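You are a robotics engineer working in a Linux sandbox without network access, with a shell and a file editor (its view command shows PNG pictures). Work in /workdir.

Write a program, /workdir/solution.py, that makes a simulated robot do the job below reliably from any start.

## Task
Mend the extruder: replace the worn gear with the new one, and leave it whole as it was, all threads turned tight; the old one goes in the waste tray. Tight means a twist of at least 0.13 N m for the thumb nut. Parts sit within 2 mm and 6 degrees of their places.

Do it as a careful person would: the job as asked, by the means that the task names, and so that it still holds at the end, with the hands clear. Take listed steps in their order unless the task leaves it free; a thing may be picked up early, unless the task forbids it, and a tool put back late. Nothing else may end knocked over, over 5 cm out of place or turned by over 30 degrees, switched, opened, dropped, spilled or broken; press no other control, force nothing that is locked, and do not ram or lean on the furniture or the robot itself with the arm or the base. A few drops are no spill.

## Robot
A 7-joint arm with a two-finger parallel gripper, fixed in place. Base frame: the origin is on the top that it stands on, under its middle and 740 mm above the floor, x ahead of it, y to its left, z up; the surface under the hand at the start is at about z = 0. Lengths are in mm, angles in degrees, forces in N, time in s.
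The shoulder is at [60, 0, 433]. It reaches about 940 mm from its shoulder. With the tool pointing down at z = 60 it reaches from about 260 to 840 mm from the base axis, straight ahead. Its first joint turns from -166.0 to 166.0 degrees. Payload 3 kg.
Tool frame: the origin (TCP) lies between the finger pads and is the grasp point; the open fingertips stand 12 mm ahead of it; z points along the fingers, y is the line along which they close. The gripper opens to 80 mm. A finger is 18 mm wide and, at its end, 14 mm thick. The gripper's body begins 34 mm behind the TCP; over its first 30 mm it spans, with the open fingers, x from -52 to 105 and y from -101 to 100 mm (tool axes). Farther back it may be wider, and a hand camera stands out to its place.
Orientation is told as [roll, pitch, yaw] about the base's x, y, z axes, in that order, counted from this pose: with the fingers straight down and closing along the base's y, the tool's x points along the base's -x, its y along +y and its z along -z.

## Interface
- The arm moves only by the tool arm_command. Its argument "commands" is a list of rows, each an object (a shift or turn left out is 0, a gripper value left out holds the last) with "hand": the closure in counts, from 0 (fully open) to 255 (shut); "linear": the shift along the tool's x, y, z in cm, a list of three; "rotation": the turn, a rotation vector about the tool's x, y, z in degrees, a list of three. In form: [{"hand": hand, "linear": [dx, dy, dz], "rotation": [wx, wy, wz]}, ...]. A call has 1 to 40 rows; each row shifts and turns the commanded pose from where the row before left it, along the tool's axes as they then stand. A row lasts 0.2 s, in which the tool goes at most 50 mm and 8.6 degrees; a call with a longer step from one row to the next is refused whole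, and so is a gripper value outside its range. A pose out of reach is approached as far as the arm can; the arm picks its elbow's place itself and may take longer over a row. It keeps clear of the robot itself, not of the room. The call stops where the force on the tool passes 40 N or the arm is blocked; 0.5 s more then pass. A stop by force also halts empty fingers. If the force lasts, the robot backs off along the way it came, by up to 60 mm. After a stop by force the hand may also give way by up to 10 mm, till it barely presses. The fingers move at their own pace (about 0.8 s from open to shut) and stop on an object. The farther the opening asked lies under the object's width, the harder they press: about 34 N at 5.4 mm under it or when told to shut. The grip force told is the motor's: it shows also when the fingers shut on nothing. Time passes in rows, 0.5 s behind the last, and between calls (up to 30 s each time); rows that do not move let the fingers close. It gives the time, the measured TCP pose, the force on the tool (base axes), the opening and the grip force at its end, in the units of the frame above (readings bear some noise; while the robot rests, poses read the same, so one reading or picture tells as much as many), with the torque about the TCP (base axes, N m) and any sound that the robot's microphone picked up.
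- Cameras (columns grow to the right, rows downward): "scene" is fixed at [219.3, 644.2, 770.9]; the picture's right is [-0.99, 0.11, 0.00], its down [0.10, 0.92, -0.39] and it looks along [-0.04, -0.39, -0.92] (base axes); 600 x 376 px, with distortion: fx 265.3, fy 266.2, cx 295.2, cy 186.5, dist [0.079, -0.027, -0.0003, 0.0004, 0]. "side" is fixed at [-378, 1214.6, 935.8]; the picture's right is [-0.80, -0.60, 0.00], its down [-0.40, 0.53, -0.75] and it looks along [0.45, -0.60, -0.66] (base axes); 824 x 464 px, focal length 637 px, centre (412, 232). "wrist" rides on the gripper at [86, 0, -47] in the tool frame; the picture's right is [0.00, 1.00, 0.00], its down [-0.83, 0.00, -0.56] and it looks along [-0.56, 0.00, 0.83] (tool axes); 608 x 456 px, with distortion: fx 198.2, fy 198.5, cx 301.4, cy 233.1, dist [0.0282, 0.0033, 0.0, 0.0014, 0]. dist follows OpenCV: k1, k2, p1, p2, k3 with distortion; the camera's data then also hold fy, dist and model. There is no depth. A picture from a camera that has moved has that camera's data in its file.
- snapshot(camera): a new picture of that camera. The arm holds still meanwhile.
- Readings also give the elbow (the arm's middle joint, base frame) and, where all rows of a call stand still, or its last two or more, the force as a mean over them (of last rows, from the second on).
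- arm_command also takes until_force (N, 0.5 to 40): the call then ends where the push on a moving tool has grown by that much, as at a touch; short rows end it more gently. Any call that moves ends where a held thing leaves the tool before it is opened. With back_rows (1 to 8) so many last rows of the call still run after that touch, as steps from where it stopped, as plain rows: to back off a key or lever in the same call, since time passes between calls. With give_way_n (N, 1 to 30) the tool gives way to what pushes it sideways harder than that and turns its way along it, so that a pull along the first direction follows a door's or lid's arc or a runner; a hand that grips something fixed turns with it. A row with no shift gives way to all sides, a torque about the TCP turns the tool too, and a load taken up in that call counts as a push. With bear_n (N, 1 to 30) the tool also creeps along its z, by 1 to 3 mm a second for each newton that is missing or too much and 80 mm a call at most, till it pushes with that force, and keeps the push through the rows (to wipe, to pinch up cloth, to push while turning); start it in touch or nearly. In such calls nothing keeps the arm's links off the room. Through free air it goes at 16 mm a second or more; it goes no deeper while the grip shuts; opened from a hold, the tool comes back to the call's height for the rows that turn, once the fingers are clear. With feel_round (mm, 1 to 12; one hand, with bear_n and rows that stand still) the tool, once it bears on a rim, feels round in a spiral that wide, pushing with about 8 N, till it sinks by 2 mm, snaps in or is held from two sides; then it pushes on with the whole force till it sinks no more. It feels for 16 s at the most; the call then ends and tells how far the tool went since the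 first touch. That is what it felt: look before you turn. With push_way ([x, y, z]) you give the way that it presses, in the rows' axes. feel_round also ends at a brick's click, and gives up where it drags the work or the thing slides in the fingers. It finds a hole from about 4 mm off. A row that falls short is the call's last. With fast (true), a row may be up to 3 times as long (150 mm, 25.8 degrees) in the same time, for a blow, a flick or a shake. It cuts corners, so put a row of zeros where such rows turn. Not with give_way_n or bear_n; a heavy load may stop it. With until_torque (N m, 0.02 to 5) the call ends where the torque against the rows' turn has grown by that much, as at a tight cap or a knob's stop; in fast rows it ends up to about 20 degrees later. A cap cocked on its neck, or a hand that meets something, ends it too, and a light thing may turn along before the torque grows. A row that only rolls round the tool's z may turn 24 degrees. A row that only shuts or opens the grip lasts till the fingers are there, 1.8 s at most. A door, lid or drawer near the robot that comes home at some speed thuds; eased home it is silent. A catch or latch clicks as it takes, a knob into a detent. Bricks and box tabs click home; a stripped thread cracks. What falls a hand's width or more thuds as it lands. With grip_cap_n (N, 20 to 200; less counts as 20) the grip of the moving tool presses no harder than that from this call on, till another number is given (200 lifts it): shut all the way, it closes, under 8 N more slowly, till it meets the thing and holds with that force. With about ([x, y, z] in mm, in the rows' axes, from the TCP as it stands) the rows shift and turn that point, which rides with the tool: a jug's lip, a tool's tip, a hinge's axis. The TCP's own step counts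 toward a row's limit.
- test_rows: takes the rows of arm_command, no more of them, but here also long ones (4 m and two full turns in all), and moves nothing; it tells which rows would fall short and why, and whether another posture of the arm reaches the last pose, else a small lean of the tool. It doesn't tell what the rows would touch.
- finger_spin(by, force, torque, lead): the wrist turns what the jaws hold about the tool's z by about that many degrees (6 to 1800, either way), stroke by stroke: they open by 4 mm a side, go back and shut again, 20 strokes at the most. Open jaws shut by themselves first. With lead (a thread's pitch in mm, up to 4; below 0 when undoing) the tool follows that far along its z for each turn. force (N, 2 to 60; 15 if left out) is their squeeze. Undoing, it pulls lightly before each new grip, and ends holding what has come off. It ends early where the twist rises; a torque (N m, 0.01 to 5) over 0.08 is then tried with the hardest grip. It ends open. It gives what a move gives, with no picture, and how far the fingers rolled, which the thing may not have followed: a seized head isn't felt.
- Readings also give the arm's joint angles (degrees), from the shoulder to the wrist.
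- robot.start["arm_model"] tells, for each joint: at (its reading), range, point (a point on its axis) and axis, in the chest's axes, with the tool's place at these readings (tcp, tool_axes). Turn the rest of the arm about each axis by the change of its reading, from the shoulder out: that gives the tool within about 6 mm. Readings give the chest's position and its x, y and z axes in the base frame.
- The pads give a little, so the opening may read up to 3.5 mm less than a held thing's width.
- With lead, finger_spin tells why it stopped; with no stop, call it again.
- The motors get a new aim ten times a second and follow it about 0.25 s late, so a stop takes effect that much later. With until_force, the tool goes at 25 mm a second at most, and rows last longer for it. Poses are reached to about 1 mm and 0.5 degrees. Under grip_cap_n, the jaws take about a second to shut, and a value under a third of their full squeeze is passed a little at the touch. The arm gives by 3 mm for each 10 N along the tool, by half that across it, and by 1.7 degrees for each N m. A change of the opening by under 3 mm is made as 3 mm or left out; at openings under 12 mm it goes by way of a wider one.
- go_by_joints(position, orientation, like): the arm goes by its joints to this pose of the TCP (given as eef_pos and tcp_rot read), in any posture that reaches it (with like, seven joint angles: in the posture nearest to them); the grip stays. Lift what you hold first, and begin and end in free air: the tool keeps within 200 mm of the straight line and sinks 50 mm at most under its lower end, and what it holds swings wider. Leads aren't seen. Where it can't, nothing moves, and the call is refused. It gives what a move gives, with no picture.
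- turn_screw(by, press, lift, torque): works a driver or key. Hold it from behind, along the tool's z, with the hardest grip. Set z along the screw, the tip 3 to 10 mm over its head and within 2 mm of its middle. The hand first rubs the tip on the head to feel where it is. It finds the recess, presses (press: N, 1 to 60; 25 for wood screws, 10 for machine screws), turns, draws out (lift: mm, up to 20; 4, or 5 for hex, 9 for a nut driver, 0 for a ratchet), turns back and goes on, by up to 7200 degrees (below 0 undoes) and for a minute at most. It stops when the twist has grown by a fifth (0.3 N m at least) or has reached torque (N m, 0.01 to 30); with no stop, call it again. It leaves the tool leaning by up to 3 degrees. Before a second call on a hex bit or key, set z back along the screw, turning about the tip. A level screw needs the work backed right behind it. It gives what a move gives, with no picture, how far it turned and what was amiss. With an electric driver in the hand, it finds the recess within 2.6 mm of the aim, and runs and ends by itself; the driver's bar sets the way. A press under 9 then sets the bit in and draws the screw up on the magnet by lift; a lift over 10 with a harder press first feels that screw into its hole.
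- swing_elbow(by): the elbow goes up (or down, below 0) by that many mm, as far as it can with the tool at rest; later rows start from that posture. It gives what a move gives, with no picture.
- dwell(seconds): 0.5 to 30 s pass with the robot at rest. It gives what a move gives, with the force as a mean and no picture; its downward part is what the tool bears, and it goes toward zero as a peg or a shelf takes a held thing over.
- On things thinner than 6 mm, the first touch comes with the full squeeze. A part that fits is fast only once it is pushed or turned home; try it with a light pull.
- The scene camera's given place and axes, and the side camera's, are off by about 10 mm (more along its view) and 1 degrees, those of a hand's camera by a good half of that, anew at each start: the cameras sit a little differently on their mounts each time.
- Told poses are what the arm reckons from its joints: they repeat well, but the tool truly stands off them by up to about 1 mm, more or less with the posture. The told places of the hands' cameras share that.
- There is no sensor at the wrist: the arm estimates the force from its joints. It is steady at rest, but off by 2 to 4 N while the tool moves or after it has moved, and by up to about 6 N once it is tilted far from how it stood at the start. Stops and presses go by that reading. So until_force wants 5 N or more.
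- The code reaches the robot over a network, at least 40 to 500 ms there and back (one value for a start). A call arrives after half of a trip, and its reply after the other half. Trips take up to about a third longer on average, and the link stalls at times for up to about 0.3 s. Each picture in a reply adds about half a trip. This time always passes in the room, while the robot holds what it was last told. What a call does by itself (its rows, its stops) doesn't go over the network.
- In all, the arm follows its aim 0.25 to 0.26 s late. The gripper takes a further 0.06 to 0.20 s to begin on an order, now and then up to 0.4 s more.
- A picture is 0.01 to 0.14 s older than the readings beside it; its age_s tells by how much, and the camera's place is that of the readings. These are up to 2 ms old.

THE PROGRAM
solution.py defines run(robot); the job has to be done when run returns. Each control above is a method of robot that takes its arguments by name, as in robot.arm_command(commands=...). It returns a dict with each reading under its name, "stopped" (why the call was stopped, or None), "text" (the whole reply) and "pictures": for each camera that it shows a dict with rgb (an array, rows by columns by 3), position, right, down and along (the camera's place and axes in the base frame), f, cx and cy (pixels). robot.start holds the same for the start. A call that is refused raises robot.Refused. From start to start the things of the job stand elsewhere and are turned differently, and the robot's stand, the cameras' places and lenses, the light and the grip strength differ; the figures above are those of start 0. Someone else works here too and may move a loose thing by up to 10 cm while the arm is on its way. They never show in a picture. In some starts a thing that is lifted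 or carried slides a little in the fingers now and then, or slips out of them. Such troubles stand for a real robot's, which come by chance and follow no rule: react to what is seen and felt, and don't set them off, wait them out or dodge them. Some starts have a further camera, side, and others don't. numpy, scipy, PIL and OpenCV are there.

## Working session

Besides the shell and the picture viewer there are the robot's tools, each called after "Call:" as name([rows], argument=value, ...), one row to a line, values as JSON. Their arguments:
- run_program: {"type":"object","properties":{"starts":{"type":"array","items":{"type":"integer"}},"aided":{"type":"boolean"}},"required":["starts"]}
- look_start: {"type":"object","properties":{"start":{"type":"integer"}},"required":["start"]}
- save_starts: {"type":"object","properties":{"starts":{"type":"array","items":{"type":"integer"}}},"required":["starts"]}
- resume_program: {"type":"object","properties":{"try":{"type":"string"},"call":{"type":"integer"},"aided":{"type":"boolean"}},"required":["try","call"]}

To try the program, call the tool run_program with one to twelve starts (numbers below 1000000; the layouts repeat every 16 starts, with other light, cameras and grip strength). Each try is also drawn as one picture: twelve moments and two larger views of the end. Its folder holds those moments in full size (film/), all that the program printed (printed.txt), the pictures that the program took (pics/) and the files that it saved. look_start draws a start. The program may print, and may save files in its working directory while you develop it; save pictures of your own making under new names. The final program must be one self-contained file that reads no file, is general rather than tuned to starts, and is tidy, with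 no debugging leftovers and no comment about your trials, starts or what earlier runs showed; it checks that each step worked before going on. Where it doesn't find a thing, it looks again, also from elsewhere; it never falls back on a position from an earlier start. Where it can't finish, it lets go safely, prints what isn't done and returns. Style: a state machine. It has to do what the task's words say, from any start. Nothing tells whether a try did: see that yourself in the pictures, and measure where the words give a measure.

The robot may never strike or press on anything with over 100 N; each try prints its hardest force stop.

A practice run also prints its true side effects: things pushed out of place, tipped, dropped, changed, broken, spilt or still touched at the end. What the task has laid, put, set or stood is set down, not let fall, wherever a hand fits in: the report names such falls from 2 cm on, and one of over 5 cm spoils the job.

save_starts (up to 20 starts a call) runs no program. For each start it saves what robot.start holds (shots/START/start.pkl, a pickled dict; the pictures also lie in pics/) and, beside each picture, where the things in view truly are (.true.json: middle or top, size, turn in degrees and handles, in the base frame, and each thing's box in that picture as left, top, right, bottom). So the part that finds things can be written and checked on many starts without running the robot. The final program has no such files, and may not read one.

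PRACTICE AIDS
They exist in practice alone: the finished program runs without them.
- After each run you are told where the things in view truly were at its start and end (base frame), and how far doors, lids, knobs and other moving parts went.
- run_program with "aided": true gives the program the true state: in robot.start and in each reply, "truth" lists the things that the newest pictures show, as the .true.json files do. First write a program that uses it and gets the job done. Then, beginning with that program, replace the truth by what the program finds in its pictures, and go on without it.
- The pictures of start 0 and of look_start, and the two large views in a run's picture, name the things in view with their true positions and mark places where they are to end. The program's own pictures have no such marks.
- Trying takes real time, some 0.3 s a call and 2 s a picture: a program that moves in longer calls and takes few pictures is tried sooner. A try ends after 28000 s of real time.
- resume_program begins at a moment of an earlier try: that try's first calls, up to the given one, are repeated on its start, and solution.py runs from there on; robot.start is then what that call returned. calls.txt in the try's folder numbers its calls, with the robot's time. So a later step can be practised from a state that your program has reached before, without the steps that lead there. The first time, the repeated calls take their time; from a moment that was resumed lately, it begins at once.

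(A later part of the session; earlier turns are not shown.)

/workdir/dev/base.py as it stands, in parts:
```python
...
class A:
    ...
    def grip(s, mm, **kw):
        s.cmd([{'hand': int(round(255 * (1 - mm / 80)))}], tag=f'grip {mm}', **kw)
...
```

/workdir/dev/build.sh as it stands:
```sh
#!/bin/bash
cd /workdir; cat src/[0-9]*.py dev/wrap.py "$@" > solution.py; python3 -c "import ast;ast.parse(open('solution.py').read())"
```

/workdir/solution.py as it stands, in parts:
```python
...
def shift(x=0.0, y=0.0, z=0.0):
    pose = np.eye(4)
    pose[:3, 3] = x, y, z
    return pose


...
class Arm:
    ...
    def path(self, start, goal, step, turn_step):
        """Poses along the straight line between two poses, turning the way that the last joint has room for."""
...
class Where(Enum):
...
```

```bash
cd /workdir; cat src/60_job.py
```

```text
# ---------------------------------------------------------------- moving about, looking and holding

TRAVEL_Z = 150.0
OVERVIEW_Z = 330.0
TOUCH = 7.0             # N, the push that counts as a touch
STANDOFF = 45.0         # from where the hand goes in along its fingers

# Places of the tool (x, y, z, yaw) in the extruder's frame.
OVERVIEW = (0, -40, OVERVIEW_Z, 90)
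LOOKOUTS = [(0, -50, 200, 90), (0, -30, 200, 270), (0, -170, 220, 180), OVERVIEW, (-190, -60, 220, 180),
            (190, -90, 220, 180), (0, -200, OVERVIEW_Z, 90), (190, 20, OVERVIEW_Z, 180), (-170, 20, OVERVIEW_Z, 180)]


class Worker:
    """The skills that the steps of the job are made of."""

    def __init__(self, robot):
        self.arm, self.room = Arm(robot), Room()

    @property
    def work_yaw(self):
        """The fingers close across the cover, and the camera looks along it from the knob's end."""
        return heading(self.room.extruder) + 180

    # ---- moving

    def confirm_hold(self):
        part = self.room.held
        if part and not self.arm.holds(part):
            part.where, part.pose = Where.LOST, level(self.arm.tool @ part.grip)
            raise Setback(f"the {part.kind.name} slipped out of the fingers")

    def move(self, goal, **options):
        stopped = self.arm.go(goal, **options)
        self.confirm_hold()
        if stopped:
            raise Setback(f"the arm was stopped: {stopped}")

    def feel(self, goal, step, force=TOUCH):
        """Moves gently; returns whether something was met on the way."""
        stopped = self.arm.go(goal, step=step, until_force=force)
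        self.confirm_hold()
        return bool(stopped)

    def rise(self, height):
        if place(self.arm.tool)[2] < STANDOFF and tilt(self.arm.tool @ DOWN) > 25:
            self.move(self.arm.tool @ shift(z=-STANDOFF))
        if place(self.arm.tool)[2] < height - 3:
            self.move(shift(z=height - place(self.arm.tool)[2]) @ self.arm.tool)

    def way_is_clear(self, start, goal):
        part, tools = self.room.held, self.arm.path(start, goal, 25, 15)
        load = [part.kind.block(tool @ part.grip) for tool in tools if part]
        return self.room.clearance(load + [block for tool in tools for block in hand_blocks(tool)]) > 10

    def travel(self, goal, opening=None):
        """Up, across at a height that clears everything, and down to a pose in free air."""
        start = self.arm.tool
        if apart(start, goal) > 12 or length(rotation_vector(inverse(start) @ goal)) > 10:
            lowest = max(TRAVEL_Z, min(place(start)[2], place(goal)[2]))
            for height in np.append(np.arange(lowest, OVERVIEW_Z, 30), OVERVIEW_Z):
                ends = [shift(z=max(height - place(pose)[2], 0)) @ pose for pose in (start, goal)]
                if self.way_is_clear(*ends):
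                    break
            self.rise(height)
            self.move(ends[1], opening=opening)
        if length(place(self.arm.tool) - place(goal)) > 3 or opening is not None:
            self.move(goal, opening=opening, until_force=15 if place(goal)[2] < TRAVEL_Z - 5 else None)

    def descend(self, goal):
        """Goes in along the fingers in two legs, the second taking out the first one's error."""
        for short in (5, 0):
            if self.feel(goal @ shift(z=-short), step=5, force=10):
                raise Setback("the hand met something on its way down")

    def first_in_reach(self, options, tool_of, lack):
        """The first of some planned options whose pose the arm can really take."""
        for option in itertools.islice(options, 40):
            if self.arm.reaches(tool_of(option)):
                return option
        raise Setback(lack)

    def look_from(self, lookout):
        self.travel(self.room.extruder @ pointing_down(lookout[:3], lookout[3]))
        return self.arm.look()

    # ---- keeping track of things

    def track_extruder(self, view):
        """Updates the extruder's pose from a picture; returns whether it was found."""
        room = self.room
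        shapes, hiders = room.extruder_shapes(), room.held_shapes(view)
        pose, score = fit([view], shapes, level(room.extruder), (4, 4, 0.5, 0, 0, 2), hiders=hiders)
        if score < SURE_FIT:
            yaws = heading(room.extruder) + np.arange(-60, 61, 10)
            guess, _ = search(view, BODY_MARKS, [Marks(box((-50, 0, 50), (0,), (70,)), "teal")], yaws, 12)
            pose, score = best_of([(pose, score), fit([view], shapes, guess, (15, 15, 0.5, 0, 0, 6), (16, 8, 4, 2), hiders)])
        note("track", pose, score)
        if score >= GOOD_FIT:
            room.extruder = pose
        return score >= GOOD_FIT

    def track_tray(self, view):
        pose, score = find_tray(view, self.room.hiders(view))
        note("tray", pose, score)
        if score >= GOOD_FIT:
            self.room.tray = pose
        return score >= GOOD_FIT

    def track_leaflet(self, view):
        pose, score = find_leaflet(view)
        if score > 0.7:
            self.room.leaflet = pose

    def look_for(self, seen, name):
        """Looks at the workplace from one place after another till seen(view) holds."""
        for lookout in LOOKOUTS:
            view = self.look_from(lookout)
            self.track_extruder(view)
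            if self.room.leaflet is None:
                self.track_leaflet(view)
            if seen(view):
                return
        raise Setback(f"the {name} was not found")

    def hover_over_extruder(self, goal, opening=None):
        """Brings the tool to a pose given in the extruder's frame, and returns the picture taken there."""
        for _ in range(4):
            expected = self.room.extruder
            self.travel(expected @ goal, opening)
            view = self.arm.look()
            if not self.track_extruder(view):
                self.look_for(self.track_extruder, "extruder")
            elif apart(expected @ goal, self.room.extruder @ goal) < 6:
                return view
        raise Setback("the extruder does not stay in its place")

    def rise_seen(self, part, view):
        """How high over its seat a picture shows a part on its pin or stud; None if it is not there."""
        kind, seat = part.kind, self.room.extruder @ part.seat
        hiders = self.room.hiders(view, over=place(seat)[2] + kind.size[2] / 2, without=part)
        slack = (0.3, 0.3, 3, 0, 0, 6 if kind.toothed else 0)
        found = [fit_part(view, kind, shift(z=rise) @ seat, slack, hiders) for rise in np.arange(0, kind.entry + 1, 4)]
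        found = [(place(pose)[2] - place(seat)[2], score) for pose, score in found]
        rise, score = best_of((rise, score - abs(rise - part.rise) / 100) for rise, score in found if -4 < rise < kind.entry + 3)
        note(f"    on axis {kind.name} {found and rise if score else None} {score:.2f}")
        return max(rise, 0.0) if score >= GOOD_FIT else None

    def spot(self, part, view):
        """Updates the pose of a part that stands on the table from a picture; returns whether it was found."""
        found = find_standing(view, part.kind, self.room.hiders(view, without=part))
        pose, score = best_of((pose, score / (1 + apart(pose, part.pose) / 1000)) for pose, score in found)
        note("spot " + part.kind.name, pose, score)
        if score:
            turned = wrap(heading(pose) - heading(part.pose), min(part.kind.period, 180)) if part.kind.period else 0
            part.pose = upright(place(pose), heading(part.pose) + turned)
        return bool(score)

    def examine(self, part, rough):
        """Looks from all sides at what may be a lost part, to learn whether it is and just how it lies."""
        room, kind, views = self.room, part.kind, []
        for tool in viewpoints(room, place(rough)):
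            if self.arm.reaches(tool):
                self.travel(tool, opening=80)
                views.append(self.arm.look())
        pose, score = room.find_fallen(part, views, lambda standing: apart(standing, rough) < 20 + kind.size[0] / 2)
        note(f"examined {kind.name} tilt {tilt(pose):.0f} local {apply(inverse(room.extruder), place(pose @ kind.middle))}", pose @ kind.middle, score)
        if score < GOOD_FIT:
            return
        if part is room.worn and TRAY_FLOOR.moved(room.tray).bears(pose @ kind.middle, 0):
            part.where = Where.TRAY
        elif tilt(pose) < 8 and place(pose)[2] < 3 and separation([kind.block(pose)], moved(BODY_BLOCKS, room.extruder)) > 50:
            part.pose, part.where = level(pose), Where.PARKED
        else:
            part.pose, part.where = pose, Where.FALLEN

    # ---- holding

    def close_on(self, part, pose):
        """Shuts the fingers on a part that stands at a pose, and notes how it lies between them."""
        self.arm.set_fingers(0)
        if not self.arm.holds(part):
            raise Setback(f"the fingers did not close on the {part.kind.name}")
        grip = inverse(self.arm.tool) @ pose
        part.grip, part.where = shift(y=-grip[1, 3]) @ grip, Where.HAND
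        note("grip " + part.kind.name, part.grip, 1)

    def check_grip(self, view):
        """Sees whether the held part has slid or rolled between the fingers."""
        part = self.room.held
        pose, score = best_of(fit_part(view, part.kind, shift(z=-sag) @ view.tool @ part.grip, part.kind.play)
                              for sag in (0, 3, 6))
        note("held " + part.kind.name, inverse(view.tool) @ pose, score)
        if score >= GOOD_FIT:
            part.grip = inverse(view.tool) @ pose

    def set_down(self, goal):
        """Lowers the held part, which is to stand when the tool is at goal, till it touches."""
        if self.feel(shift(z=13) @ goal, step=5):
            raise Setback(f"the {self.room.held.kind.name} met something on its way down")
        self.feel(shift(z=-8) @ goal, step=1)

    def let_go(self, part, where, room=FINGER_ROOM):
        part.pose, part.where = level(self.arm.tool @ part.grip), where
        self.arm.set_fingers(part.waist.width + room)

    def draw_off(self, part):
        """Lifts the held part off its pin or stud, but does not force it."""
        start = self.arm.tool
        if self.feel(shift(z=max(part.kind.entry - part.rise, 0) + 6) @ start, step=3, force=25 if part.kind is KNOB else 12):
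            self.feel(start, step=3)
            self.let_go(part, Where.LOOSE)
            raise Setback(f"the {part.kind.name} is stuck")
        part.rise = 0.0
        self.rise(TRAVEL_Z)
```

```bash
cd /workdir; cat src/70_steps.py; cat dev/wrap.py dev/drop.py
```

```text
# ---------------------------------------------------------------- the state machine

class State(Enum):
    SURVEY = auto()
    CHOOSE = auto()
    SEEK = auto()
    TAKE_HOLD = auto()
    UNSCREW = auto()
    LIFT_OFF = auto()
    PARK = auto()
    DISCARD = auto()
    PICK_UP = auto()
    LINE_UP = auto()
    PUSH_HOME = auto()
    SCREW_ON = auto()
    TIGHTEN = auto()
    INSPECT = auto()
    RECOVER = auto()
    GIVE_UP = auto()
    END = auto()


MOST_SETBACKS = 6       # in one step with one part
MOST_STEPS = 300
HOME = 1.5              # mm over its seat at which a part counts as seated
NUT_STARTED = 8.5       # mm over its seat at which a nut has found its stud
NUT_MISSED = 2.5        # mm over its seat; a nut that sinks lower has not met its thread
TIGHT = 0.2             # N m; the 0.13 that is asked for, and the reading's noise
TIGHT_ENOUGH = 0.28
SURVEY_PLACES = [OVERVIEW, (0, 0, 210, 90), (0, 0, 160, 90), (0, 0, 160, 270), (60, 0, 160, 180), (0, 0, 160, 180)]


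class Job(Worker):
    """Each state is a method of its name that does one step with self.part and returns the next state."""

    def __init__(self, robot):
        super().__init__(robot)
        self.part = None
        self.surveyed = False
        self.setbacks = Counter()

    def run(self):
        state = State.SURVEY
        for steps in itertools.count():
            if state is State.END:
                return
            note(f"== {state.name} {self.part.kind.name if self.part else ''}")
            try:
                state = self.give_up() if steps > MOST_STEPS else getattr(self, state.name.lower())()
            except (Setback, self.arm.robot.Refused) as setback:
                print(f"{state.name}: {setback}")
                note(f"!! {setback}")
                self.setbacks[state, self.part] += 1
                state = State.RECOVER if self.setbacks[state, self.part] < MOST_SETBACKS else State.GIVE_UP

    # ---- getting to know the workplace

    def first_sight(self):
        """The extruder's rough pose: from the pictures at the start, or else from a look round."""
        arm = self.arm
        views = [View(picture, told_camera(picture), arm.tool if name == "wrist" else None)
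                 for name, picture in arm.robot.start["pictures"].items() if not self.setbacks]
        self.rise(OVERVIEW_Z)
        for bearing in (60, 20, 100, -20, -60, None):
            pose, score = best_of(find_whole_extruder(view) for view in views)
            if score > 0.65:
                return pose
            if bearing is not None:
                self.move(shift(*SHOULDER[:2]) @ turn(z=bearing) @ pointing_down((400, 0, OVERVIEW_Z), 0))
                views = [arm.look(), arm.look("scene")]
        raise Setback("the extruder was not found")

    def survey(self):
        """Looks at the extruder from several sides, which also shows how the hand camera really sits."""
        arm, room = self.arm, self.room
        arm.mount = arm.told_mount
        room.extruder = self.first_sight()
        shapes, views = room.extruder_shapes(), []
        for lookout in SURVEY_PLACES:
            views.append(self.look_from(lookout))
            guess, _ = find_whole_extruder(views[-1])
            sighting, _ = fit(views[-1:], shapes, guess, (15, 15, 15, 2, 2, 6), (16, 8, 4, 2))
            mount, pose = calibrate(views, shapes, [room.extruder] * (len(views) - 1) + [sighting], arm.told_mount)
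            if min(agreement([view], shapes, pose) for view in views) < GOOD_FIT:
                raise Setback("the pictures do not agree on where the extruder is")
            arm.mount, room.extruder = mount, pose
            self.track_leaflet(views[0])
        note("calibrated", room.extruder, [round(agreement([view], shapes, room.extruder), 2) for view in views])
        if not self.track_tray(views[0]):
            self.look_for(self.track_tray, "waste tray")
        self.surveyed = True
        return State.CHOOSE

    def due_part(self):
        """The part whose turn it is: off from the knob down, then on again in the leaflet's order."""
        room = self.room
        for part in room.parts:
            if part.where in (Where.LOST, Where.FALLEN):
                return part
        if room.worn.mounted:
            return next(part for part in room.parts if part.mounted)
        if room.worn.where is not Where.TRAY:
            return room.worn
        return next((part for part in (room.new, room.cover, *room.nuts, room.knob) if part.where is not Where.SEAT), None)

    def choose(self):
        room, due = self.room, self.due_part()
        self.part = part = room.held or due
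        if part is None:
            return State.INSPECT
        if part.where is Where.LOST:
            return State.SEEK
        if part.where is not Where.HAND:
            return State.PICK_UP if part.lying else State.TAKE_HOLD
        if part.regrip or (part is not due and part is not room.worn):
            return State.PARK
        return State.DISCARD if part is room.worn else State.LINE_UP

    def seek(self):
        """Finds a part wherever and however it lies; one that fell may also be on its pin or stud."""
        part, room, tried = self.part, self.room, []

        def seen(view):
            rise = self.rise_seen(part, view) if apart(part.pose, room.extruder @ part.seat) < 60 else None
            if rise is not None:
                part.where, part.rise = Where.LOOSE, rise
                return True
            pose, score = room.find_fallen(part, [view], lambda standing: all(apart(standing, other) > 25 for other in tried))
            note("glimpse", pose, score)
            if score:
                tried.append(pose @ part.kind.middle)
                self.examine(part, tried[-1])
            return part.where is not Where.LOST

        if not seen(self.arm.look()):
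            self.look_for(seen, part.kind.name)
        return State.CHOOSE

    # ---- taking apart

    def take_hold(self):
        """Brings the open fingers round a mounted part; all but a nut are then gripped."""
        part, room = self.part, self.room
        part.waist = part.kind.waists[0]
        view = self.hover_over_extruder(pointing_down((*place(part.seat)[:2], TRAVEL_Z), 180), part.waist.width + FINGER_ROOM)
        rise = self.rise_seen(part, view)
        if part.where is Where.LOOSE:
            if rise is None:
                part.where, part.pose = Where.LOST, room.extruder @ part.seat
                raise Setback(f"the {part.kind.name} is not where it was left")
            part.rise = rise
        pose = room.pose_of(part)
        self.descend(pointing_down(place(pose) + [0, 0, part.kind.grip_height], self.work_yaw))
        if part.kind is NUT:
            return State.UNSCREW if room.worn.mounted else State.SCREW_ON
        self.close_on(part, pose)
        return State.LIFT_OFF if room.worn.mounted or part is room.worn else State.PUSH_HOME

    def centre_on_nut(self, nut):
        """With the fingers open round a nut: sees how high it stands, and sets the tool on its axis."""
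        view = self.arm.look()
        if not self.track_extruder(view):
            raise Setback("the extruder was not found")
        rise = self.rise_seen(nut, view)
        nut.rise = nut.rise if rise is None else rise
        grip = place(self.room.pose_of(nut)) + [0, 0, NUT.grip_height]
        self.move(pointing_down(grip, heading(self.arm.tool)), until_force=15)

    def spin(self, nut, degrees, **options):
        """Turns a nut along its thread of 1 mm pitch. Returns why that stopped early, or None."""
        nut.where = Where.LOOSE
        squeeze = 60 if self.setbacks[State.UNSCREW, nut] else 30
        stopped = self.arm.call("finger_spin", by=degrees, lead=math.copysign(1, degrees), force=squeeze, **options)
        nut.rise = max(nut.rise - self.arm.reply.get("fingers rolled", 0) / 360, 0)
        return stopped

    def unscrew(self):
        nut = self.part
        for _ in range(5):
            self.spin(nut, -900)
            if self.arm.holds(nut):
                self.close_on(nut, shift(z=-NUT.grip_height) @ upright(place(self.arm.tool)))
                return State.LIFT_OFF
            self.centre_on_nut(nut)
        raise Setback("the thumb nut does not come off")

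    def lift_off(self):
        self.draw_off(self.part)
        return State.CHOOSE

    def park(self):
        """Sets the held part on the free table; one that is held askew is turned as far toward upright as may be."""
        part = self.part
        held = stance(part)
        spot = self.first_in_reach(parking_places(self.room, part), lambda pose: pose @ held,
                                   f"there is no free place for the {part.kind.name}")
        self.travel(shift(z=50) @ spot @ held)
        if not part.regrip:
            self.check_grip(self.arm.look())
        note(f"    stance lean {tilt(stance(part) @ DOWN):.0f} part {tilt(stance(part) @ part.grip):.0f} z {place(stance(part))[2]:.1f}")
        self.set_down(spot @ stance(part))
        self.let_go(part, Where.LOST if part.regrip else Where.PARKED)
        self.rise(70)
        if part.lying and not self.spot(part, self.arm.look()):
            part.where = Where.LOST
        return State.CHOOSE

    def discard(self):
        part, room = self.part, self.room

        def tray_pose():
            return self.first_in_reach(tray_poses(room, part), lambda tool: tool, "the waste tray is out of reach")

        expected = room.tray
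        self.travel(shift(z=70) @ tray_pose())
        view = self.arm.look()
        self.check_grip(view)
        if not self.track_tray(view):
            self.look_for(self.track_tray, "waste tray")
            return State.DISCARD
        if apart(expected, room.tray) > 10:
            return State.DISCARD
        goal = tray_pose()
        self.travel(shift(z=70) @ goal)
        self.set_down(goal)
        self.let_go(part, Where.LOST, room=NARROW_ROOM)
        self.rise(110)
        if self.shows_worn_gear_in_tray(self.arm.look()):
            part.where = Where.TRAY
        return State.CHOOSE

    def shows_worn_gear_in_tray(self, view):
        if not self.track_tray(view):
            return False
        floor = apply(self.room.tray, box(np.arange(-54, 55, 3), np.arange(-45, 46, 3), (15,)))
        area = 9 * float(view.share(floor[view.shows(floor)], "beige").sum())
        note(f"    beige in tray {area:.0f}")
        return area > 600

    # ---- putting together

    def pick_up(self):
        part, kind = self.part, self.part.kind
        expected, parked = part.pose, part.where is Where.PARKED
        part.waist = kind.waists[0 if tilt(part.pose) < 45 else -1]
        goal, opening = self.first_in_reach(grasp_poses(self.room, part), lambda grasp: grasp[0],
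                                            f"there is no room for the hand at the {kind.name}")
        self.travel(goal @ shift(z=-STANDOFF), opening)
        part.where = Where.LOST
        if parked and not self.spot(part, self.arm.look()):
            return State.CHOOSE
        if apart(expected, part.pose) > 8:
            return State.SEEK
        goal = part.pose @ inverse(expected) @ goal
        self.descend(goal)
        self.close_on(part, part.pose)
        part.regrip = not parked or tilt(DOWN @ part.grip) > 2 or length(place(part.grip) - [0, 0, kind.grip_height]) > 2.5
        if part.regrip and self.feel(goal @ shift(z=-STANDOFF), step=4, force=12):
            self.feel(goal, step=4)
            self.let_go(part, Where.LOST, room=NARROW_ROOM)
            raise Setback(f"the {kind.name} is caught")
        return State.CHOOSE

    def line_up(self):
        """Brings the held part to just over its pin or stud, and corrects that by what is seen there."""
        part, room = self.part, self.room
        goal = seated_pose(room, part)
        aside = -50 if part.kind is COVER else 0
        self.check_grip(self.hover_over_extruder(shift(y=aside, z=TRAVEL_Z - place(goal)[2]) @ goal))
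        goal = room.extruder @ seated_pose(room, part)
        self.travel(shift(z=TRAVEL_Z - place(goal)[2]) @ goal)
        self.descend(shift(z=part.kind.entry + 6) @ goal)
        view = self.arm.look()
        if not self.track_extruder(view) or apart(goal, room.extruder @ seated_pose(room, part)) > 6:
            raise Setback("the extruder was moved")
        self.check_grip(view)
        self.feel(shift(z=part.kind.entry + 2) @ room.extruder @ seated_pose(room, part), step=2)
        return State.PUSH_HOME

    def push_home(self):
        arm, part, kind = self.arm, self.part, self.part.kind
        entered = NUT_STARTED if kind is NUT else HOME

        def rise():
            part.rise = max(place(arm.tool @ part.grip)[2] - place(self.room.extruder @ part.seat)[2], 0)
            note(f"    rise {part.rise:.1f}")
            return part.rise

        def push(force=TOUCH):
            self.feel(shift(z=-rise() - 0.4 * force) @ arm.tool, step=1.5, force=force)

        push()
        if rise() > entered:
            self.check_grip(arm.look())
        if rise() > entered:
            arm.run_rows(rest(3), bear_n=10, feel_round=4)
            self.confirm_hold()
        for twist_by in (5, -10, 12) if kind.toothed else ():
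            if HOME < rise() < 16:
                self.feel(shift(z=3) @ arm.tool, step=1.5)
                self.feel(arm.tool @ turn(z=twist_by), step=1.5)
                push()
        if kind is KNOB and rise() < kind.entry - 1:
            push(24)
            if rise() > HOME / 2:
                push(34)
        if rise() > entered or (kind is NUT and part.rise < NUT_MISSED):
            self.draw_off(part)
            part.regrip = True
            raise Setback(f"the {kind.name} did not go on")
        if kind is NUT:
            return State.SCREW_ON
        self.let_go(part, Where.LOOSE)
        self.rise(TRAVEL_Z)
        return self.confirm_seat(part)

    def confirm_seat(self, part):
        view = self.arm.look()
        rise = self.rise_seen(part, view) if self.track_extruder(view) else None
        if rise is None or rise > HOME:
            raise Setback(f"the {part.kind.name} is not seen in its seat")
        part.where, part.rise = Where.SEAT, 0.0
        return State.CHOOSE

    def screw_on(self):
        nut = self.part
        for _ in range(6):
            stopped = self.spin(nut, 900, torque=TIGHT)
            self.centre_on_nut(nut)
            if stopped and nut.rise < HOME:
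                return State.TIGHTEN
        raise Setback("the thumb nut does not go down its thread")

    def tighten(self):
        """Turns on with the hardest grip, and reads the twist against that of the empty hand."""
        arm, nut = self.arm, self.part

        def roll():
            arm.run_rows([{"rotation": [0, 0, 2]} for _ in range(2)])
            return arm.reply["torque"][2]

        self.move(pointing_down(place(arm.tool), self.work_yaw + 40), until_force=15)
        self.centre_on_nut(nut)
        idle = np.mean([roll() for _ in range(4)])
        arm.set_fingers(0)
        twists = [0.0, 0.0]
        while arm.holds(nut) and len(twists) < 15 and (len(twists) < 6 or sorted(twists)[-2] < TIGHT_ENOUGH):
            twists.append(roll() - idle)
        note(f"    twist {np.round(twists, 2)}")
        arm.set_fingers(nut.waist.width + 14)
        if max(twists) < TIGHT:
            raise Setback("the thumb nut is not tight yet")
        nut.where, nut.rise = Where.SEAT, 0.0
        self.rise(TRAVEL_Z)
        return State.CHOOSE

    def inspect(self):
        """Sees that all is in its place, and takes the hand away."""
        room = self.room
        unseen = [room.knob, *room.nuts, room.cover]
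        for x, y, yaw in ((0, 0, 180), (-50, 0, 180), (50, 0, 180), (0, 0, 90)):
            if unseen:
                view = self.hover_over_extruder(pointing_down((x, y, TRAVEL_Z), yaw), opening=80)
                rises = [self.rise_seen(part, view) for part in unseen]
                unseen = [part for part, rise in zip(unseen, rises) if rise is None or rise > HOME]
        if not self.shows_worn_gear_in_tray(self.look_from(OVERVIEW)):
            room.worn.where = Where.LOST
            return State.CHOOSE
        for part in unseen:
            print(f"Not confirmed: the {part.kind.name} in its seat.")
        print("The new gear is in, the extruder is together again and the worn gear is in the waste tray.")
        return State.END

    # ---- when something goes wrong

    def recover(self):
        if self.part and not self.room.held and self.arm.opening < self.part.waist.width + NARROW_ROOM - 3:
            self.arm.set_fingers(self.part.waist.width + NARROW_ROOM)
        self.rise(TRAVEL_Z)
        return State.CHOOSE if self.surveyed else State.SURVEY

    def give_up(self):
        """Puts down what is held, takes the hand away and tells what is left to do."""
        room = self.room
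        self.part = room.held or self.part
        for step in (self.recover, self.put_away, lambda: self.rise(OVERVIEW_Z)):
            try:
                step()
            except (Setback, self.arm.robot.Refused) as setback:
                print(f"GIVE_UP: {setback}")
        for part in room.parts:
            if part.where is not (Where.TRAY if part is room.worn else Where.SEAT):
                print(f"Not done: the {part.kind.name} is not {'in the waste tray' if part is room.worn else 'fitted'}.")
        return State.END

    def put_away(self):
        if self.room.held:
            self.park()


def run(robot):
    Job(robot).run()


# ======================= development wrapper =======================
import pickle, traceback, time
np.set_printoptions(precision=2, suppress=True, linewidth=250)
_STD = {'time_s','eef_pos','tcp_rot','wrist_force','torque','grip_width','finger_force','joint angles','elbow','chest position','chest axes','stopped','text','truth','pictures',"joints allow a turn about the tool's z of",'mean force'}
_log = open('log.txt', 'w', buffering=1)
_G = {}
def note(tag, pose=None, score=None):
    if pose is None: print(tag, file=_log); return
    sc = round(score, 2) if isinstance(score, float) else score
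    if tag.startswith(('held', 'grip')):
        r = rotation_vector(DOWN @ pose @ turn(z=-heading(DOWN @ pose)))
        print('   ', tag, place(pose), 'lean', r[:2], 'yaw %.1f' % heading(DOWN @ pose), sc, file=_log)
    else: print('   ', tag, place(pose), '%.1f' % heading(pose), sc, file=_log)
class _Spy:
    def __init__(s, robot):
        s._r = robot; s.start = robot.start; s.Refused = robot.Refused; s.n = 0; s.seen = {}; s.last = robot.start
        s.shots = open('shots.bin', 'wb'); s._truth(robot.start)
    def _truth(s, r):
        out = []; cnt = {}
        for o in r.get('truth') or []:
            if 'centre' not in o: continue
            k = o['name']; v = (*[int(c) for c in o['centre']], int(o['yaw']), int(o.get('tilt', 0)))
            cnt.setdefault(k, []).append(v)
        for k, vs in cnt.items():
            new = [v for v in vs if v not in s.seen.get(k, [])]
            if new: out.append(f"{k.split()[-1] if k.split()[-1] != 'gear' else k.split()[0]}{new}")
            s.seen[k] = (vs + [v for v in s.seen.get(k, []) if v not in vs])[:2 if k == 'thumb nut' else 1]
        return ' '.join(out).replace(', ', ',')
    def __getattr__(s, name):
        def call(**kw):
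            r = getattr(s._r, name)(**kw); s.n += 1
            if name == 'snapshot':
                pic = dict(r['pictures'][kw['camera']]); pic['rgb'] = cv2.imencode('.png', pic['rgb'])[1]
                job = _G['job']; room = job.room
                st = dict(extruder=room.extruder, leaflet=room.leaflet, tray=room.tray, parts=[(p.where.name, p.pose, p.grip, p.rise) for p in room.parts])
                pickle.dump(dict(n=s.n, cam=kw['camera'], pic=pic, tool=job.arm.tool, w=job.arm.opening, mount=job.arm.mount, truth=r.get('truth'), room=st), s.shots); s.shots.flush()
                print(f'#{s.n} look', s._truth(r), file=_log)
            elif name == 'test_rows':
                print(f'#{s.n} test', {k: v for k, v in r.items() if k not in _STD}, file=_log)
            else:
                a = {k: v for k, v in kw.items() if k != 'commands' and v is not None}
                extra = {k: v for k, v in r.items() if k not in _STD and not k.startswith('stop')}
                print(f'#{s.n}', name[:3], len(kw.get('commands', [])), *a.values(), f"t{r['time_s']:.0f}", 'p', *r['eef_pos'], 'r', *r['tcp_rot'], 'F', *r['wrist_force'], 'Tz', r['torque'][2], 'w', r['grip_width'], r['finger_force'], ('STOP ' + r['stopped'][:60]) if r['stopped'] else '', extra or '', s._truth(r), file=_log)
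            return r
        return call
def run(robot):
    job = _G['job'] = Job(_Spy(robot))
    try: job.run()
    except Exception:
        traceback.print_exc(file=_log); print(traceback.format_exc()[-600:])

# ---- dev only: let parts fall on purpose (aided) and photograph how they land
def run(robot):
    job = _G['job'] = Job(_Spy(robot)); arm, room = job.arm, job.room
    rng = np.random.default_rng(int(abs(robot.start['pictures']['scene']['position'][0]) * 100))
    def step(name, part):
        job.part = part; note(f'== {name} {part.kind.name}'); return getattr(job, name)()
    def truth_of(part):
        ts = [o for o in arm.reply.get('truth') or [] if o['name'] == part.kind.name]
        others = [place(room.pose_of(p)) for p in room.parts if p.kind is part.kind and p is not part]
        ts = [o for o in ts if all(length(np.array(o['centre']) - q - [0, 0, 7]) > 12 for q in others)]
        return ts[0] if ts else None
    def drop(part, inward):
        seat = pointing_down((*place(room.extruder @ part.seat)[:2], TRAVEL_Z), job.work_yaw)
        park = job.parking_pose(part); park = shift(z=TRAVEL_Z - place(park)[2]) @ park
        job.rise(TRAVEL_Z)
        if inward: job.travel(park)
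        else: job.travel(seat)
        goal = seat if inward else park
        rows = arm.rows(goal, 30); n = len(rows)
        d = rng.uniform(0, 100) / apart(seat, park)
        k = int(np.clip(round((1 - d) * n if inward else d * n), 0, n - 1))
        rows[k]['hand'] = closure(part.kind.width + 10)
        arm.run_rows(rows[:k + 3] + rest(5)); part.where, part.pose = Where.LOST, level(arm.tool)
        arm.set_fingers(80); arm.look(); t = truth_of(part)
        for lookout in LOOKOUTS[:4]:
            if t is None or lookout is LOOKOUTS[0]:
                job.track_extruder(job.look_from(lookout)); t = truth_of(part) or t
        if t is None: print('DROP', part.kind.name, 'unseen'); return False
        c = np.array(t['centre']); loc = apply(inverse(room.extruder), c)
        plain = t['tilt'] < 2 and t['foot_top_z'][0] < 1
        n0 = job.arm.robot.n
        if not plain:
            for yaw in (180, 90, 270):
                for z in (c[2] + 80, c[2] + 110, c[2] + 140, c[2] + 180):
                    tool = pointing_down((c[0], c[1], z), heading(room.extruder) + yaw)
                    if room.clearance(hand_points(tool, 80)) > 25: break
                job.travel(tool); arm.look()
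        msg = f"DROP {part.kind.name} local {loc.round().astype(int).tolist()} yaw {wrap(t['yaw'] - heading(room.extruder)):.0f} tilt {t['tilt']} foot {t['foot_top_z'][0]:.0f} #{n0}"
        note(msg)
        yaw = t['yaw']
        part.pose = upright((c[0], c[1], t['foot_top_z'][0]), yaw); part.where = Where.LYING
        return t['tilt'] < 2
    job.survey()
    for part in [room.knob, *room.nuts, room.cover, room.new, room.worn]:
        try:
            if part is room.new:
                step('pick_up', part)
            else:
                s = step('take_hold', part)
                if s is State.UNSCREW: step('unscrew', part)
                step('lift_off', part)
            for k in range(5):
                if not drop(part, inward=k % 2 == 1 or part is room.new): break
                for _ in range(2):
                    if not room.held: step('pick_up', part)
                if not room.held: note('DROP -- not picked up'); break
                if k == 4: step('park', part)
        except Setback as e:
            note(f'DROP -- {e}')
            try: job.recover()
            except Setback: pass
            if room.held: step('park', room.held)
        except Exception:
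            traceback.print_exc(file=_log); break
```

```bash
cd /workdir; cat dev/ed.py; cat dev/lib.py; cat dev/lg.sh dev/last.sh dev/cut.sh; python3 - <<'E'
import sys; sys.path.insert(0,'dev')
import re
p='src/60_job.py'; s=open(p).read()
s=s.replace("part.grip, part.where = shift(y=-grip[1, 3]) @ grip, Where.HAND","part.grip, part.where, part.regrip = shift(y=-grip[1, 3]) @ grip, Where.HAND, False")
open(p,'w').write(s)
E
bash dev/build.sh; python3 -m pyflakes solution.py 2>&1 | head; ls runs | tail -5
```

```text
def sub(p, old, new, cnt=1):
    p='/workdir/src/'+p; s=open(p).read(); assert s.count(old)>=1, (p, old[:60]); assert cnt!=1 or s.count(old)==1, (p, old[:60], s.count(old)); open(p,'w').write(s.replace(old,new))
def between(p, a, b, new):
    p='/workdir/src/'+p; s=open(p).read(); i=s.index(a); j=s.index(b,i) if b else len(s); open(p,'w').write(s[:i]+new+s[j:])
import sys,glob,pickle,time
sys.path.insert(0,'/workdir/dev')
from sheet import sheet
for f in sorted(glob.glob('/workdir/src/[0-9]*.py')): exec(compile(open(f).read(),f,'exec'))
np.set_printoptions(precision=2, suppress=True, linewidth=200)
def toview(x,mount=np.eye(4)):
    T=shift(*x['p']); T[:3,:3]=x['R']
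    return View(x['pic'],T,x['w'],mount)
def load(d): return pickle.load(open(d+'/shots.pkl','rb'))
def tpose(x,name,k=0):
    o=[o for o in x['truth'] if o['name']==name][k]
    return upright((*o['centre'][:2],0),o['yaw'])
def draw(view,shapes,pose,scale=2,reach=2,crop=None,hiders=(),hand=True,im=None):
    if im is None:
        im=np.clip(view.rgb[...,::-1]*170,0,255).astype(np.uint8)
        im=cv2.resize(im,None,fx=scale,fy=scale,interpolation=cv2.INTER_CUBIC)
    def px(uv): return tuple(int(v) for v in np.round((uv+0.5)*scale-0.5))
    for s in shapes:
        P,n=contour(view,s,pose)
        for uv in view.project(apply(pose,P)): cv2.circle(im,px(uv),1,(255,0,255) if s.colour else (255,255,0),-1)
    if hand:
        for s in view.hand():
            P,n=contour(view,s,np.eye(4))
            for uv in view.project(P): cv2.circle(im,px(uv),0,(255,255,0),-1)
    m=match(view,shapes,pose,reach,hiders)
    for uv,g in zip(m[2],edge_gaps(view,m,pose)): cv2.circle(im,px(uv),1,(0,255,0) if abs(g)<1.2 else (0,0,255),-1)
    if crop is not None:
        c=np.array(px(view.project(crop[0]))); h=crop[1]
        im=cv2.copyMakeBorder(im,h,h,h,h,0); c=np.clip(c,0,[im.shape[1]-2*h,im.shape[0]-2*h]); im=im[c[1]:c[1]+2*h,c[0]:c[0]+2*h]
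    return im
def note(*a): pass
def shots(run):
    out={}
    with open(f'/workdir/runs/{run}/shots.bin','rb') as f:
        while True:
            try: x=pickle.load(f)
            except EOFError: break
            out[x['n']]=x
    return out
def sview(x):
    pic=dict(x['pic']); pic['rgb']=cv2.imdecode(pic['rgb'],1)
    return View(pic,x['tool']@x['mount'],x['tool'],x['w']) if x['cam']=='wrist' else View(pic,told_camera(pic))
def sroom(x):
    r=Room(); st=x['room']; r.extruder,r.leaflet,r.tray=st['extruder'],st['leaflet'],st['tray']
    for p,(w,pose,grip,rise) in zip(r.parts,st['parts']): p.where,p.pose,p.grip,p.rise=Where[{"THREAD":"LOOSE","TABLE":"PARKED","LYING":"FALLEN"}.get(w,w)],pose,grip,rise
    return r
def tr(x,name): return [o for o in x['truth'] or [] if o['name']==name]
def toview(x,mount=np.eye(4)):
    T=shift(*x['p']); T[:3,:3]=x['R']
    return View(x['pic'],told_camera(x['pic'])@mount,T,x['w'])
#!/bin/bash
d=${1:-$(ls -d /workdir/runs/* | tail -1)}
sed -e "s/{'stopped in row.*//" -e 's/the force on the tool changed.*/TOUCH/' -e "s/'mean force': /m/" $d/log.txt | grep -v -e '150\] None'
#!/bin/bash
d=$(ls -d runs/* | tail -1); echo $d
#!/bin/bash
# dev/cut.sh run from to : compact log lines between call numbers
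awk -v a=$2 -v b=$3 '/^#/{n=substr($1,2)+0} n>=a && n<=b' /workdir/runs/$1/log.txt | grep -v '^#[0-9]* look *$' | sed -e 's/ Tz [-0-9.]*//' -e 's/STOP the force on the tool changed.\{0,28\}/TOUCH/' -e 's/  */ /g' | cut -c1-${4:-200}
python3.13: No module named pyflakes
018_start23
019_start0
019_start1
019_start2
019_start4
```

Call:
run_program(starts=[0,3,6,9], aided=true)

```text
start 0: the program ran to its end; ended at 1177 s after 286 calls; force stops 0; side effects: none; picture: runs/020_start0/film.png
truly, at the start (base frame, mm): new gear middle [220.0, 251.0, 11.0], turned 8.0 degrees; gear cover middle [234.0, 525.0, 91.0], turned -90.0 degrees; thumb nut middle [234.0, 591.0, 102.0], turned -90.0 degrees; thumb nut middle [234.0, 459.0, 102.0], turned -90.0 degrees; feed knob middle [234.0, 509.0, 105.0], turned -90.0 degrees; worn gear middle [234.0, 543.0, 75.0], turned -82.0 degrees; scrap top [264.0, 775.0, 4.0], turned -90.0 degrees; geared extruder middle [229.0, 525.0, 53.0], turned -90.0 degrees
truly, at the end (base frame, mm): new gear middle [233.0, 543.0, 75.0], turned 8.0 degrees; gear cover middle [233.0, 525.0, 91.0], turned -90.0 degrees; thumb nut middle [233.0, 591.0, 102.0], turned 49.0 degrees; thumb nut middle [233.0, 459.0, 102.0], turned 48.0 degrees; feed knob middle [233.0, 509.0, 105.0], turned -90.0 degrees; worn gear middle [256.0, 752.0, 15.0], turned -81.0 degrees; scrap top [264.0, 774.0, 4.0], turned -90.0 degrees; geared extruder middle [228.0, 525.0, 53.0], turned -90.0 degrees; leaflet middle [463.0, 469.0, 133.0], turned -88.0 degrees; waste tray middle [264.0, 774.0, 13.0], turned -90.0 degrees
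The new gear is in, the extruder is together again and the worn gear is in the waste tray.

start 3: the program ran to its end; ended at 1188 s after 322 calls; force stops 0; side effects: none; picture: runs/020_start3/film.png
truly, at the start (base frame, mm): new gear middle [138.0, 349.0, 11.0], turned -145.0 degrees; gear cover middle [134.0, 525.0, 91.0], turned -90.0 degrees; thumb nut middle [134.0, 591.0, 102.0], turned -90.0 degrees; thumb nut middle [134.0, 459.0, 102.0], turned -90.0 degrees; feed knob middle [134.0, 509.0, 105.0], turned -90.0 degrees; worn gear middle [134.0, 543.0, 75.0], turned -83.0 degrees; scrap top [164.0, 775.0, 4.0], turned -90.0 degrees; geared extruder middle [129.0, 525.0, 53.0], turned -90.0 degrees
truly, at the end (base frame, mm): new gear middle [134.0, 543.0, 75.0], turned -128.0 degrees; gear cover middle [134.0, 525.0, 91.0], turned -90.0 degrees; thumb nut middle [133.0, 591.0, 102.0], turned 41.0 degrees; thumb nut middle [134.0, 459.0, 102.0], turned 107.0 degrees; feed knob middle [134.0, 509.0, 105.0], turned -90.0 degrees; worn gear middle [162.0, 760.0, 15.0], turned -82.0 degrees; scrap top [164.0, 775.0, 4.0], turned -90.0 degrees; geared extruder middle [129.0, 525.0, 53.0], turned -90.0 degrees; leaflet middle [380.0, 569.0, 133.0], turned -92.0 degrees; waste tray middle [164.0, 775.0, 13.0], turned -90.0 degrees
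The new gear is in, the extruder is together again and the worn gear is in the waste tray.

start 6: the program ran to its end; ended at 1176 s after 288 calls; force stops 0; side effects: none; picture: runs/020_start6/film.png
truly, at the start (base frame, mm): new gear middle [241.0, 253.0, 11.0], turned -33.0 degrees; gear cover middle [284.0, 475.0, 91.0], turned -90.0 degrees; thumb nut middle [284.0, 541.0, 102.0], turned -90.0 degrees; thumb nut middle [284.0, 409.0, 102.0], turned -90.0 degrees; feed knob middle [284.0, 459.0, 105.0], turned -90.0 degrees; worn gear middle [284.0, 493.0, 75.0], turned -82.0 degrees; scrap top [314.0, 725.0, 4.0], turned -90.0 degrees; geared extruder middle [279.0, 475.0, 53.0], turned -90.0 degrees; waste tray middle [314.0, 725.0, 13.0], turned -90.0 degrees; leaflet middle [523.0, 380.0, 133.0], turned -104.0 degrees
truly, at the end (base frame, mm): new gear middle [283.0, 493.0, 75.0], turned -8.0 degrees; gear cover middle [284.0, 475.0, 91.0], turned -90.0 degrees; thumb nut middle [283.0, 541.0, 102.0], turned 51.0 degrees; thumb nut middle [283.0, 409.0, 102.0], turned 45.0 degrees; feed knob middle [283.0, 459.0, 105.0], turned -90.0 degrees; worn gear middle [315.0, 725.0, 15.0], turned -157.0 degrees; scrap top [314.0, 725.0, 4.0], turned -90.0 degrees; geared extruder middle [278.0, 475.0, 53.0], turned -90.0 degrees; leaflet middle [523.0, 380.0, 133.0], turned -104.0 degrees; waste tray middle [314.0, 725.0, 13.0], turned -90.0 degrees
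The new gear is in, the extruder is together again and the worn gear is in the waste tray.

start 9: the program ran to its end; ended at 1528 s after 446 calls; force stops 0; side effects: none; picture: runs/020_start9/film.png
truly, at the start (base frame, mm): new gear middle [184.0, 316.0, 11.0], turned -89.0 degrees; gear cover middle [234.0, 475.0, 91.0], turned -90.0 degrees; thumb nut middle [234.0, 541.0, 102.0], turned -90.0 degrees; thumb nut middle [234.0, 409.0, 102.0], turned -90.0 degrees; feed knob middle [234.0, 459.0, 105.0], turned -90.0 degrees; worn gear middle [234.0, 493.0, 75.0], turned -82.0 degrees; scrap top [264.0, 725.0, 4.0], turned -90.0 degrees
truly, at the end (base frame, mm): new gear middle [233.0, 493.0, 75.0], turned -68.0 degrees; gear cover middle [233.0, 475.0, 91.0], turned -90.0 degrees; thumb nut middle [233.0, 541.0, 102.0], turned 41.0 degrees; thumb nut middle [233.0, 409.0, 102.0], turned 50.0 degrees; feed knob middle [233.0, 459.0, 105.0], turned -87.0 degrees; worn gear middle [264.0, 725.0, 15.0], turned -82.0 degrees; scrap top [264.0, 725.0, 4.0], turned -90.0 degrees; geared extruder middle [228.0, 475.0, 53.0], turned -90.0 degrees; leaflet middle [467.0, 365.0, 133.0], turned -91.0 degrees; waste tray middle [264.0, 725.0, 13.0], turned -90.0 degrees
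LINE_UP: the new gear slipped out of the fingers
PARK: the feed knob slipped out of the fingers
The new gear is in, the extruder is together again and the worn gear is in the waste tray.
```

```bash
cd /workdir; cp solution.py dev/solution_020.py; rm -rf dev/src_020; cp -r src dev/src_020; grep -v '^#' runs/020_start9/log.txt | grep -v -e 'track ' | cut -c1-150 | head -150
```

```text
== SURVEY 
    calibrated [233.66 474.6    0.  ] -90.1 [0.85, 0.83, 0.87, 0.9, 0.87, 0.87]
    tray [264.52 724.63   0.  ] 89.3 0.94
== CHOOSE 
== SEEK new gear
    glimpse [0. 0. 0.] -0.0 0.0
    glimpse [179.11 324.77  25.5 ] -150.2 0.93
    examined new gear tilt 0 local [159.51 -50.05  11.16] [183.93 314.71  11.  ] 157.6 0.91
== CHOOSE new gear
== PICK_UP new gear
    grip new gear [-0.36  0.   24.7 ] lean [-0.1 -0.2] yaw 60.1 1
== CHOOSE new gear
== PARK new gear
    stance lean 0 part 0 z 24.7
== CHOOSE new gear
== SEEK new gear
    glimpse [ 40.32 475.04   0.  ] 100.7 0.91
    examined new gear tilt 0 local [  -0.82 -194.01   11.16] [ 40.22 475.27  11.  ] -5.4 0.9
== CHOOSE new gear
== TAKE_HOLD feed knob
    on axis feed knob 0.327192940831452 1.00
    grip feed knob [-0.11  0.   13.75] lean [-0.1  0.4] yaw 180.0 1
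== LIFT_OFF feed knob
== CHOOSE feed knob
== PARK feed knob
    held feed knob [-0.11 -0.07 14.39] lean [-0.1  0.4] yaw 180.0 0.63
    stance lean 0 part 0 z 14.1
    spot feed knob [ 38.43 575.54   0.  ] 90.2 0.95
== CHOOSE feed knob
== TAKE_HOLD thumb nut
    on axis thumb nut 0.2154201429056144 0.88
== UNSCREW thumb nut
    on axis thumb nut 2.430829459694067 0.78
    on axis thumb nut 5.0494925877587775 0.88
    grip thumb nut [ 0.03  0.   13.7 ] lean [ 0.3 -0.1] yaw 59.8 1
== LIFT_OFF thumb nut
== CHOOSE thumb nut
== PARK thumb nut
    held thumb nut [-0.01 -0.1  13.64] lean [ 0.3 -0.1] yaw 59.8 0.69
    stance lean 0 part 0 z 12.6
    spot thumb nut [ 38.32 376.12   0.  ] 0.1 0.92
== CHOOSE thumb nut
== TAKE_HOLD thumb nut
    on axis thumb nut 0.04625482241078771 0.89
== UNSCREW thumb nut
    on axis thumb nut 2.6242654122277003 0.83
    on axis thumb nut 5.0260507705206265 0.82
    grip thumb nut [-0.02  0.   13.7 ] lean [-0.1 -0.1] yaw 60.2 1
== LIFT_OFF thumb nut
== CHOOSE thumb nut
== PARK thumb nut
    held thumb nut [-0.06 -0.09 13.83] lean [-0.1 -0.1] yaw 60.2 0.65
    stance lean 0 part 0 z 12.8
    spot thumb nut [ 38.1  654.72   0.  ] 90.3 0.92
== CHOOSE thumb nut
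== TAKE_HOLD gear cover
    on axis gear cover 0.257091959597588 0.70
    grip gear cover [-0.78  0.   14.03] lean [0.1 0. ] yaw -179.6 1
== LIFT_OFF gear cover
== CHOOSE gear cover
== PARK gear cover
    held gear cover [-0.92 -0.29 17.56] lean [0.19 0.11] yaw 179.9 0.96
    stance lean 0 part 0 z 17.6
    spot gear cover [-37.14 535.     0.  ] 90.0 0.88
== CHOOSE gear cover
== TAKE_HOLD worn gear
    on axis worn gear -0.3731471165821745 0.74
    grip worn gear [-0.03  0.   24.61] lean [0. 0.] yaw -172.5 1
== LIFT_OFF worn gear
== CHOOSE worn gear
== DISCARD worn gear
    held worn gear [-0.03  0.   23.58] lean [0. 0.] yaw -173.5 0.47
    tray [263.54 724.62   0.  ] 89.9 1.0
    tray [263.87 724.84   0.  ] 90.0 1.0
    beige in tray 1453
== CHOOSE worn gear
== PICK_UP new gear
    spot new gear [ 40.21 475.34   0.  ] 68.6 0.85
    grip new gear [ 0.49  0.   24.7 ] lean [-0.2  0.2] yaw -89.9 1
== CHOOSE new gear
== LINE_UP new gear
!! the new gear slipped out of the fingers
== RECOVER new gear
== CHOOSE new gear
== SEEK new gear
    glimpse [124.4  479.92   0.85] 30.9 0.75
    examined new gear tilt 0 local [  -7.94 -109.79   10.91] [122.93 482.34  11.  ] 8.7 0.9
== CHOOSE new gear
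== PICK_UP new gear
    grip new gear [ 6.87  0.   25.59] lean [-0.31 15.  ] yaw -29.1 1
== CHOOSE new gear
== PARK new gear
    stance lean 15 part 0 z 26.5
== CHOOSE new gear
== SEEK new gear
    glimpse [-37.34 314.49   0.  ] 1.4 0.93
    examined new gear tilt 0 local [ 160.14 -270.04   10.91] [-36.96 313.91  11.  ] -36.6 0.86
== CHOOSE new gear
== PICK_UP new gear
    spot new gear [-37.33 314.12   0.  ] 107.1 0.87
    grip new gear [-0.19  0.   24.5 ] lean [0.2 0.4] yaw 30.0 1
== CHOOSE new gear
== LINE_UP new gear
    held new gear [-0.16 -0.   24.23] lean [0.2 0.4] yaw 30.5 0.82
    held new gear [-0.2   0.01 24.4 ] lean [0.2 0.4] yaw 15.9 0.8
== PUSH_HOME new gear
    rise 30.8
    rise 0.0
    rise 0.0
    rise 0.0
    rise 0.0
    rise 0.0
    rise 0.0
    on axis new gear -0.666438473555651 0.75
== CHOOSE new gear
== PICK_UP gear cover
    spot gear cover [-36.97 534.88   0.  ] 90.0 0.86
    grip gear cover [ 0.24  0.   13.7 ] lean [ 0.2 -0.3] yaw 179.9 1
== CHOOSE gear cover
== LINE_UP gear cover
    held gear cover [ 0.42 -0.3  13.72] lean [ 0.32 -0.34] yaw 180.0 0.86
    held gear cover [ 0.64 -0.33 13.45] lean [ 0.29 -0.17] yaw 180.0 0.8
== PUSH_HOME gear cover
    rise 22.2
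    rise 0.4
    rise 0.4
    rise 0.4
    on axis gear cover 0.3634272176266222 0.76
== CHOOSE gear cover
== PICK_UP thumb nut
    spot thumb nut [ 38.31 375.8    0.  ] 179.5 0.94
    grip thumb nut [-0.2  0.  13.4] lean [-0.3 -0. ] yaw 60.1 1
== CHOOSE thumb nut
== LINE_UP thumb nut
    held thumb nut [-0.25 -0.08 13.03] lean [-0.3 -0. ] yaw 60.1 0.76
    held thumb nut [-0.3  -0.17 13.08] lean [-0.3 -0. ] yaw 60.1 0.78
== PUSH_HOME thumb nut
    rise 13.3
    rise 6.0
    rise 6.0
    rise 6.0
== SCREW_ON thumb nut
    on axis thumb nut 3.297901099642104 0.85
    on axis thumb nut 0.8823363289842945 0.81
    on axis thumb nut -0.11837533006544732 0.83
== TIGHTEN thumb nut
    on axis thumb nut 0.18817048709978224 0.82
    twist [0.   0.   0.13 0.14 0.27 0.26 0.37 0.34]
== CHOOSE thumb nut
== PICK_UP thumb nut
```

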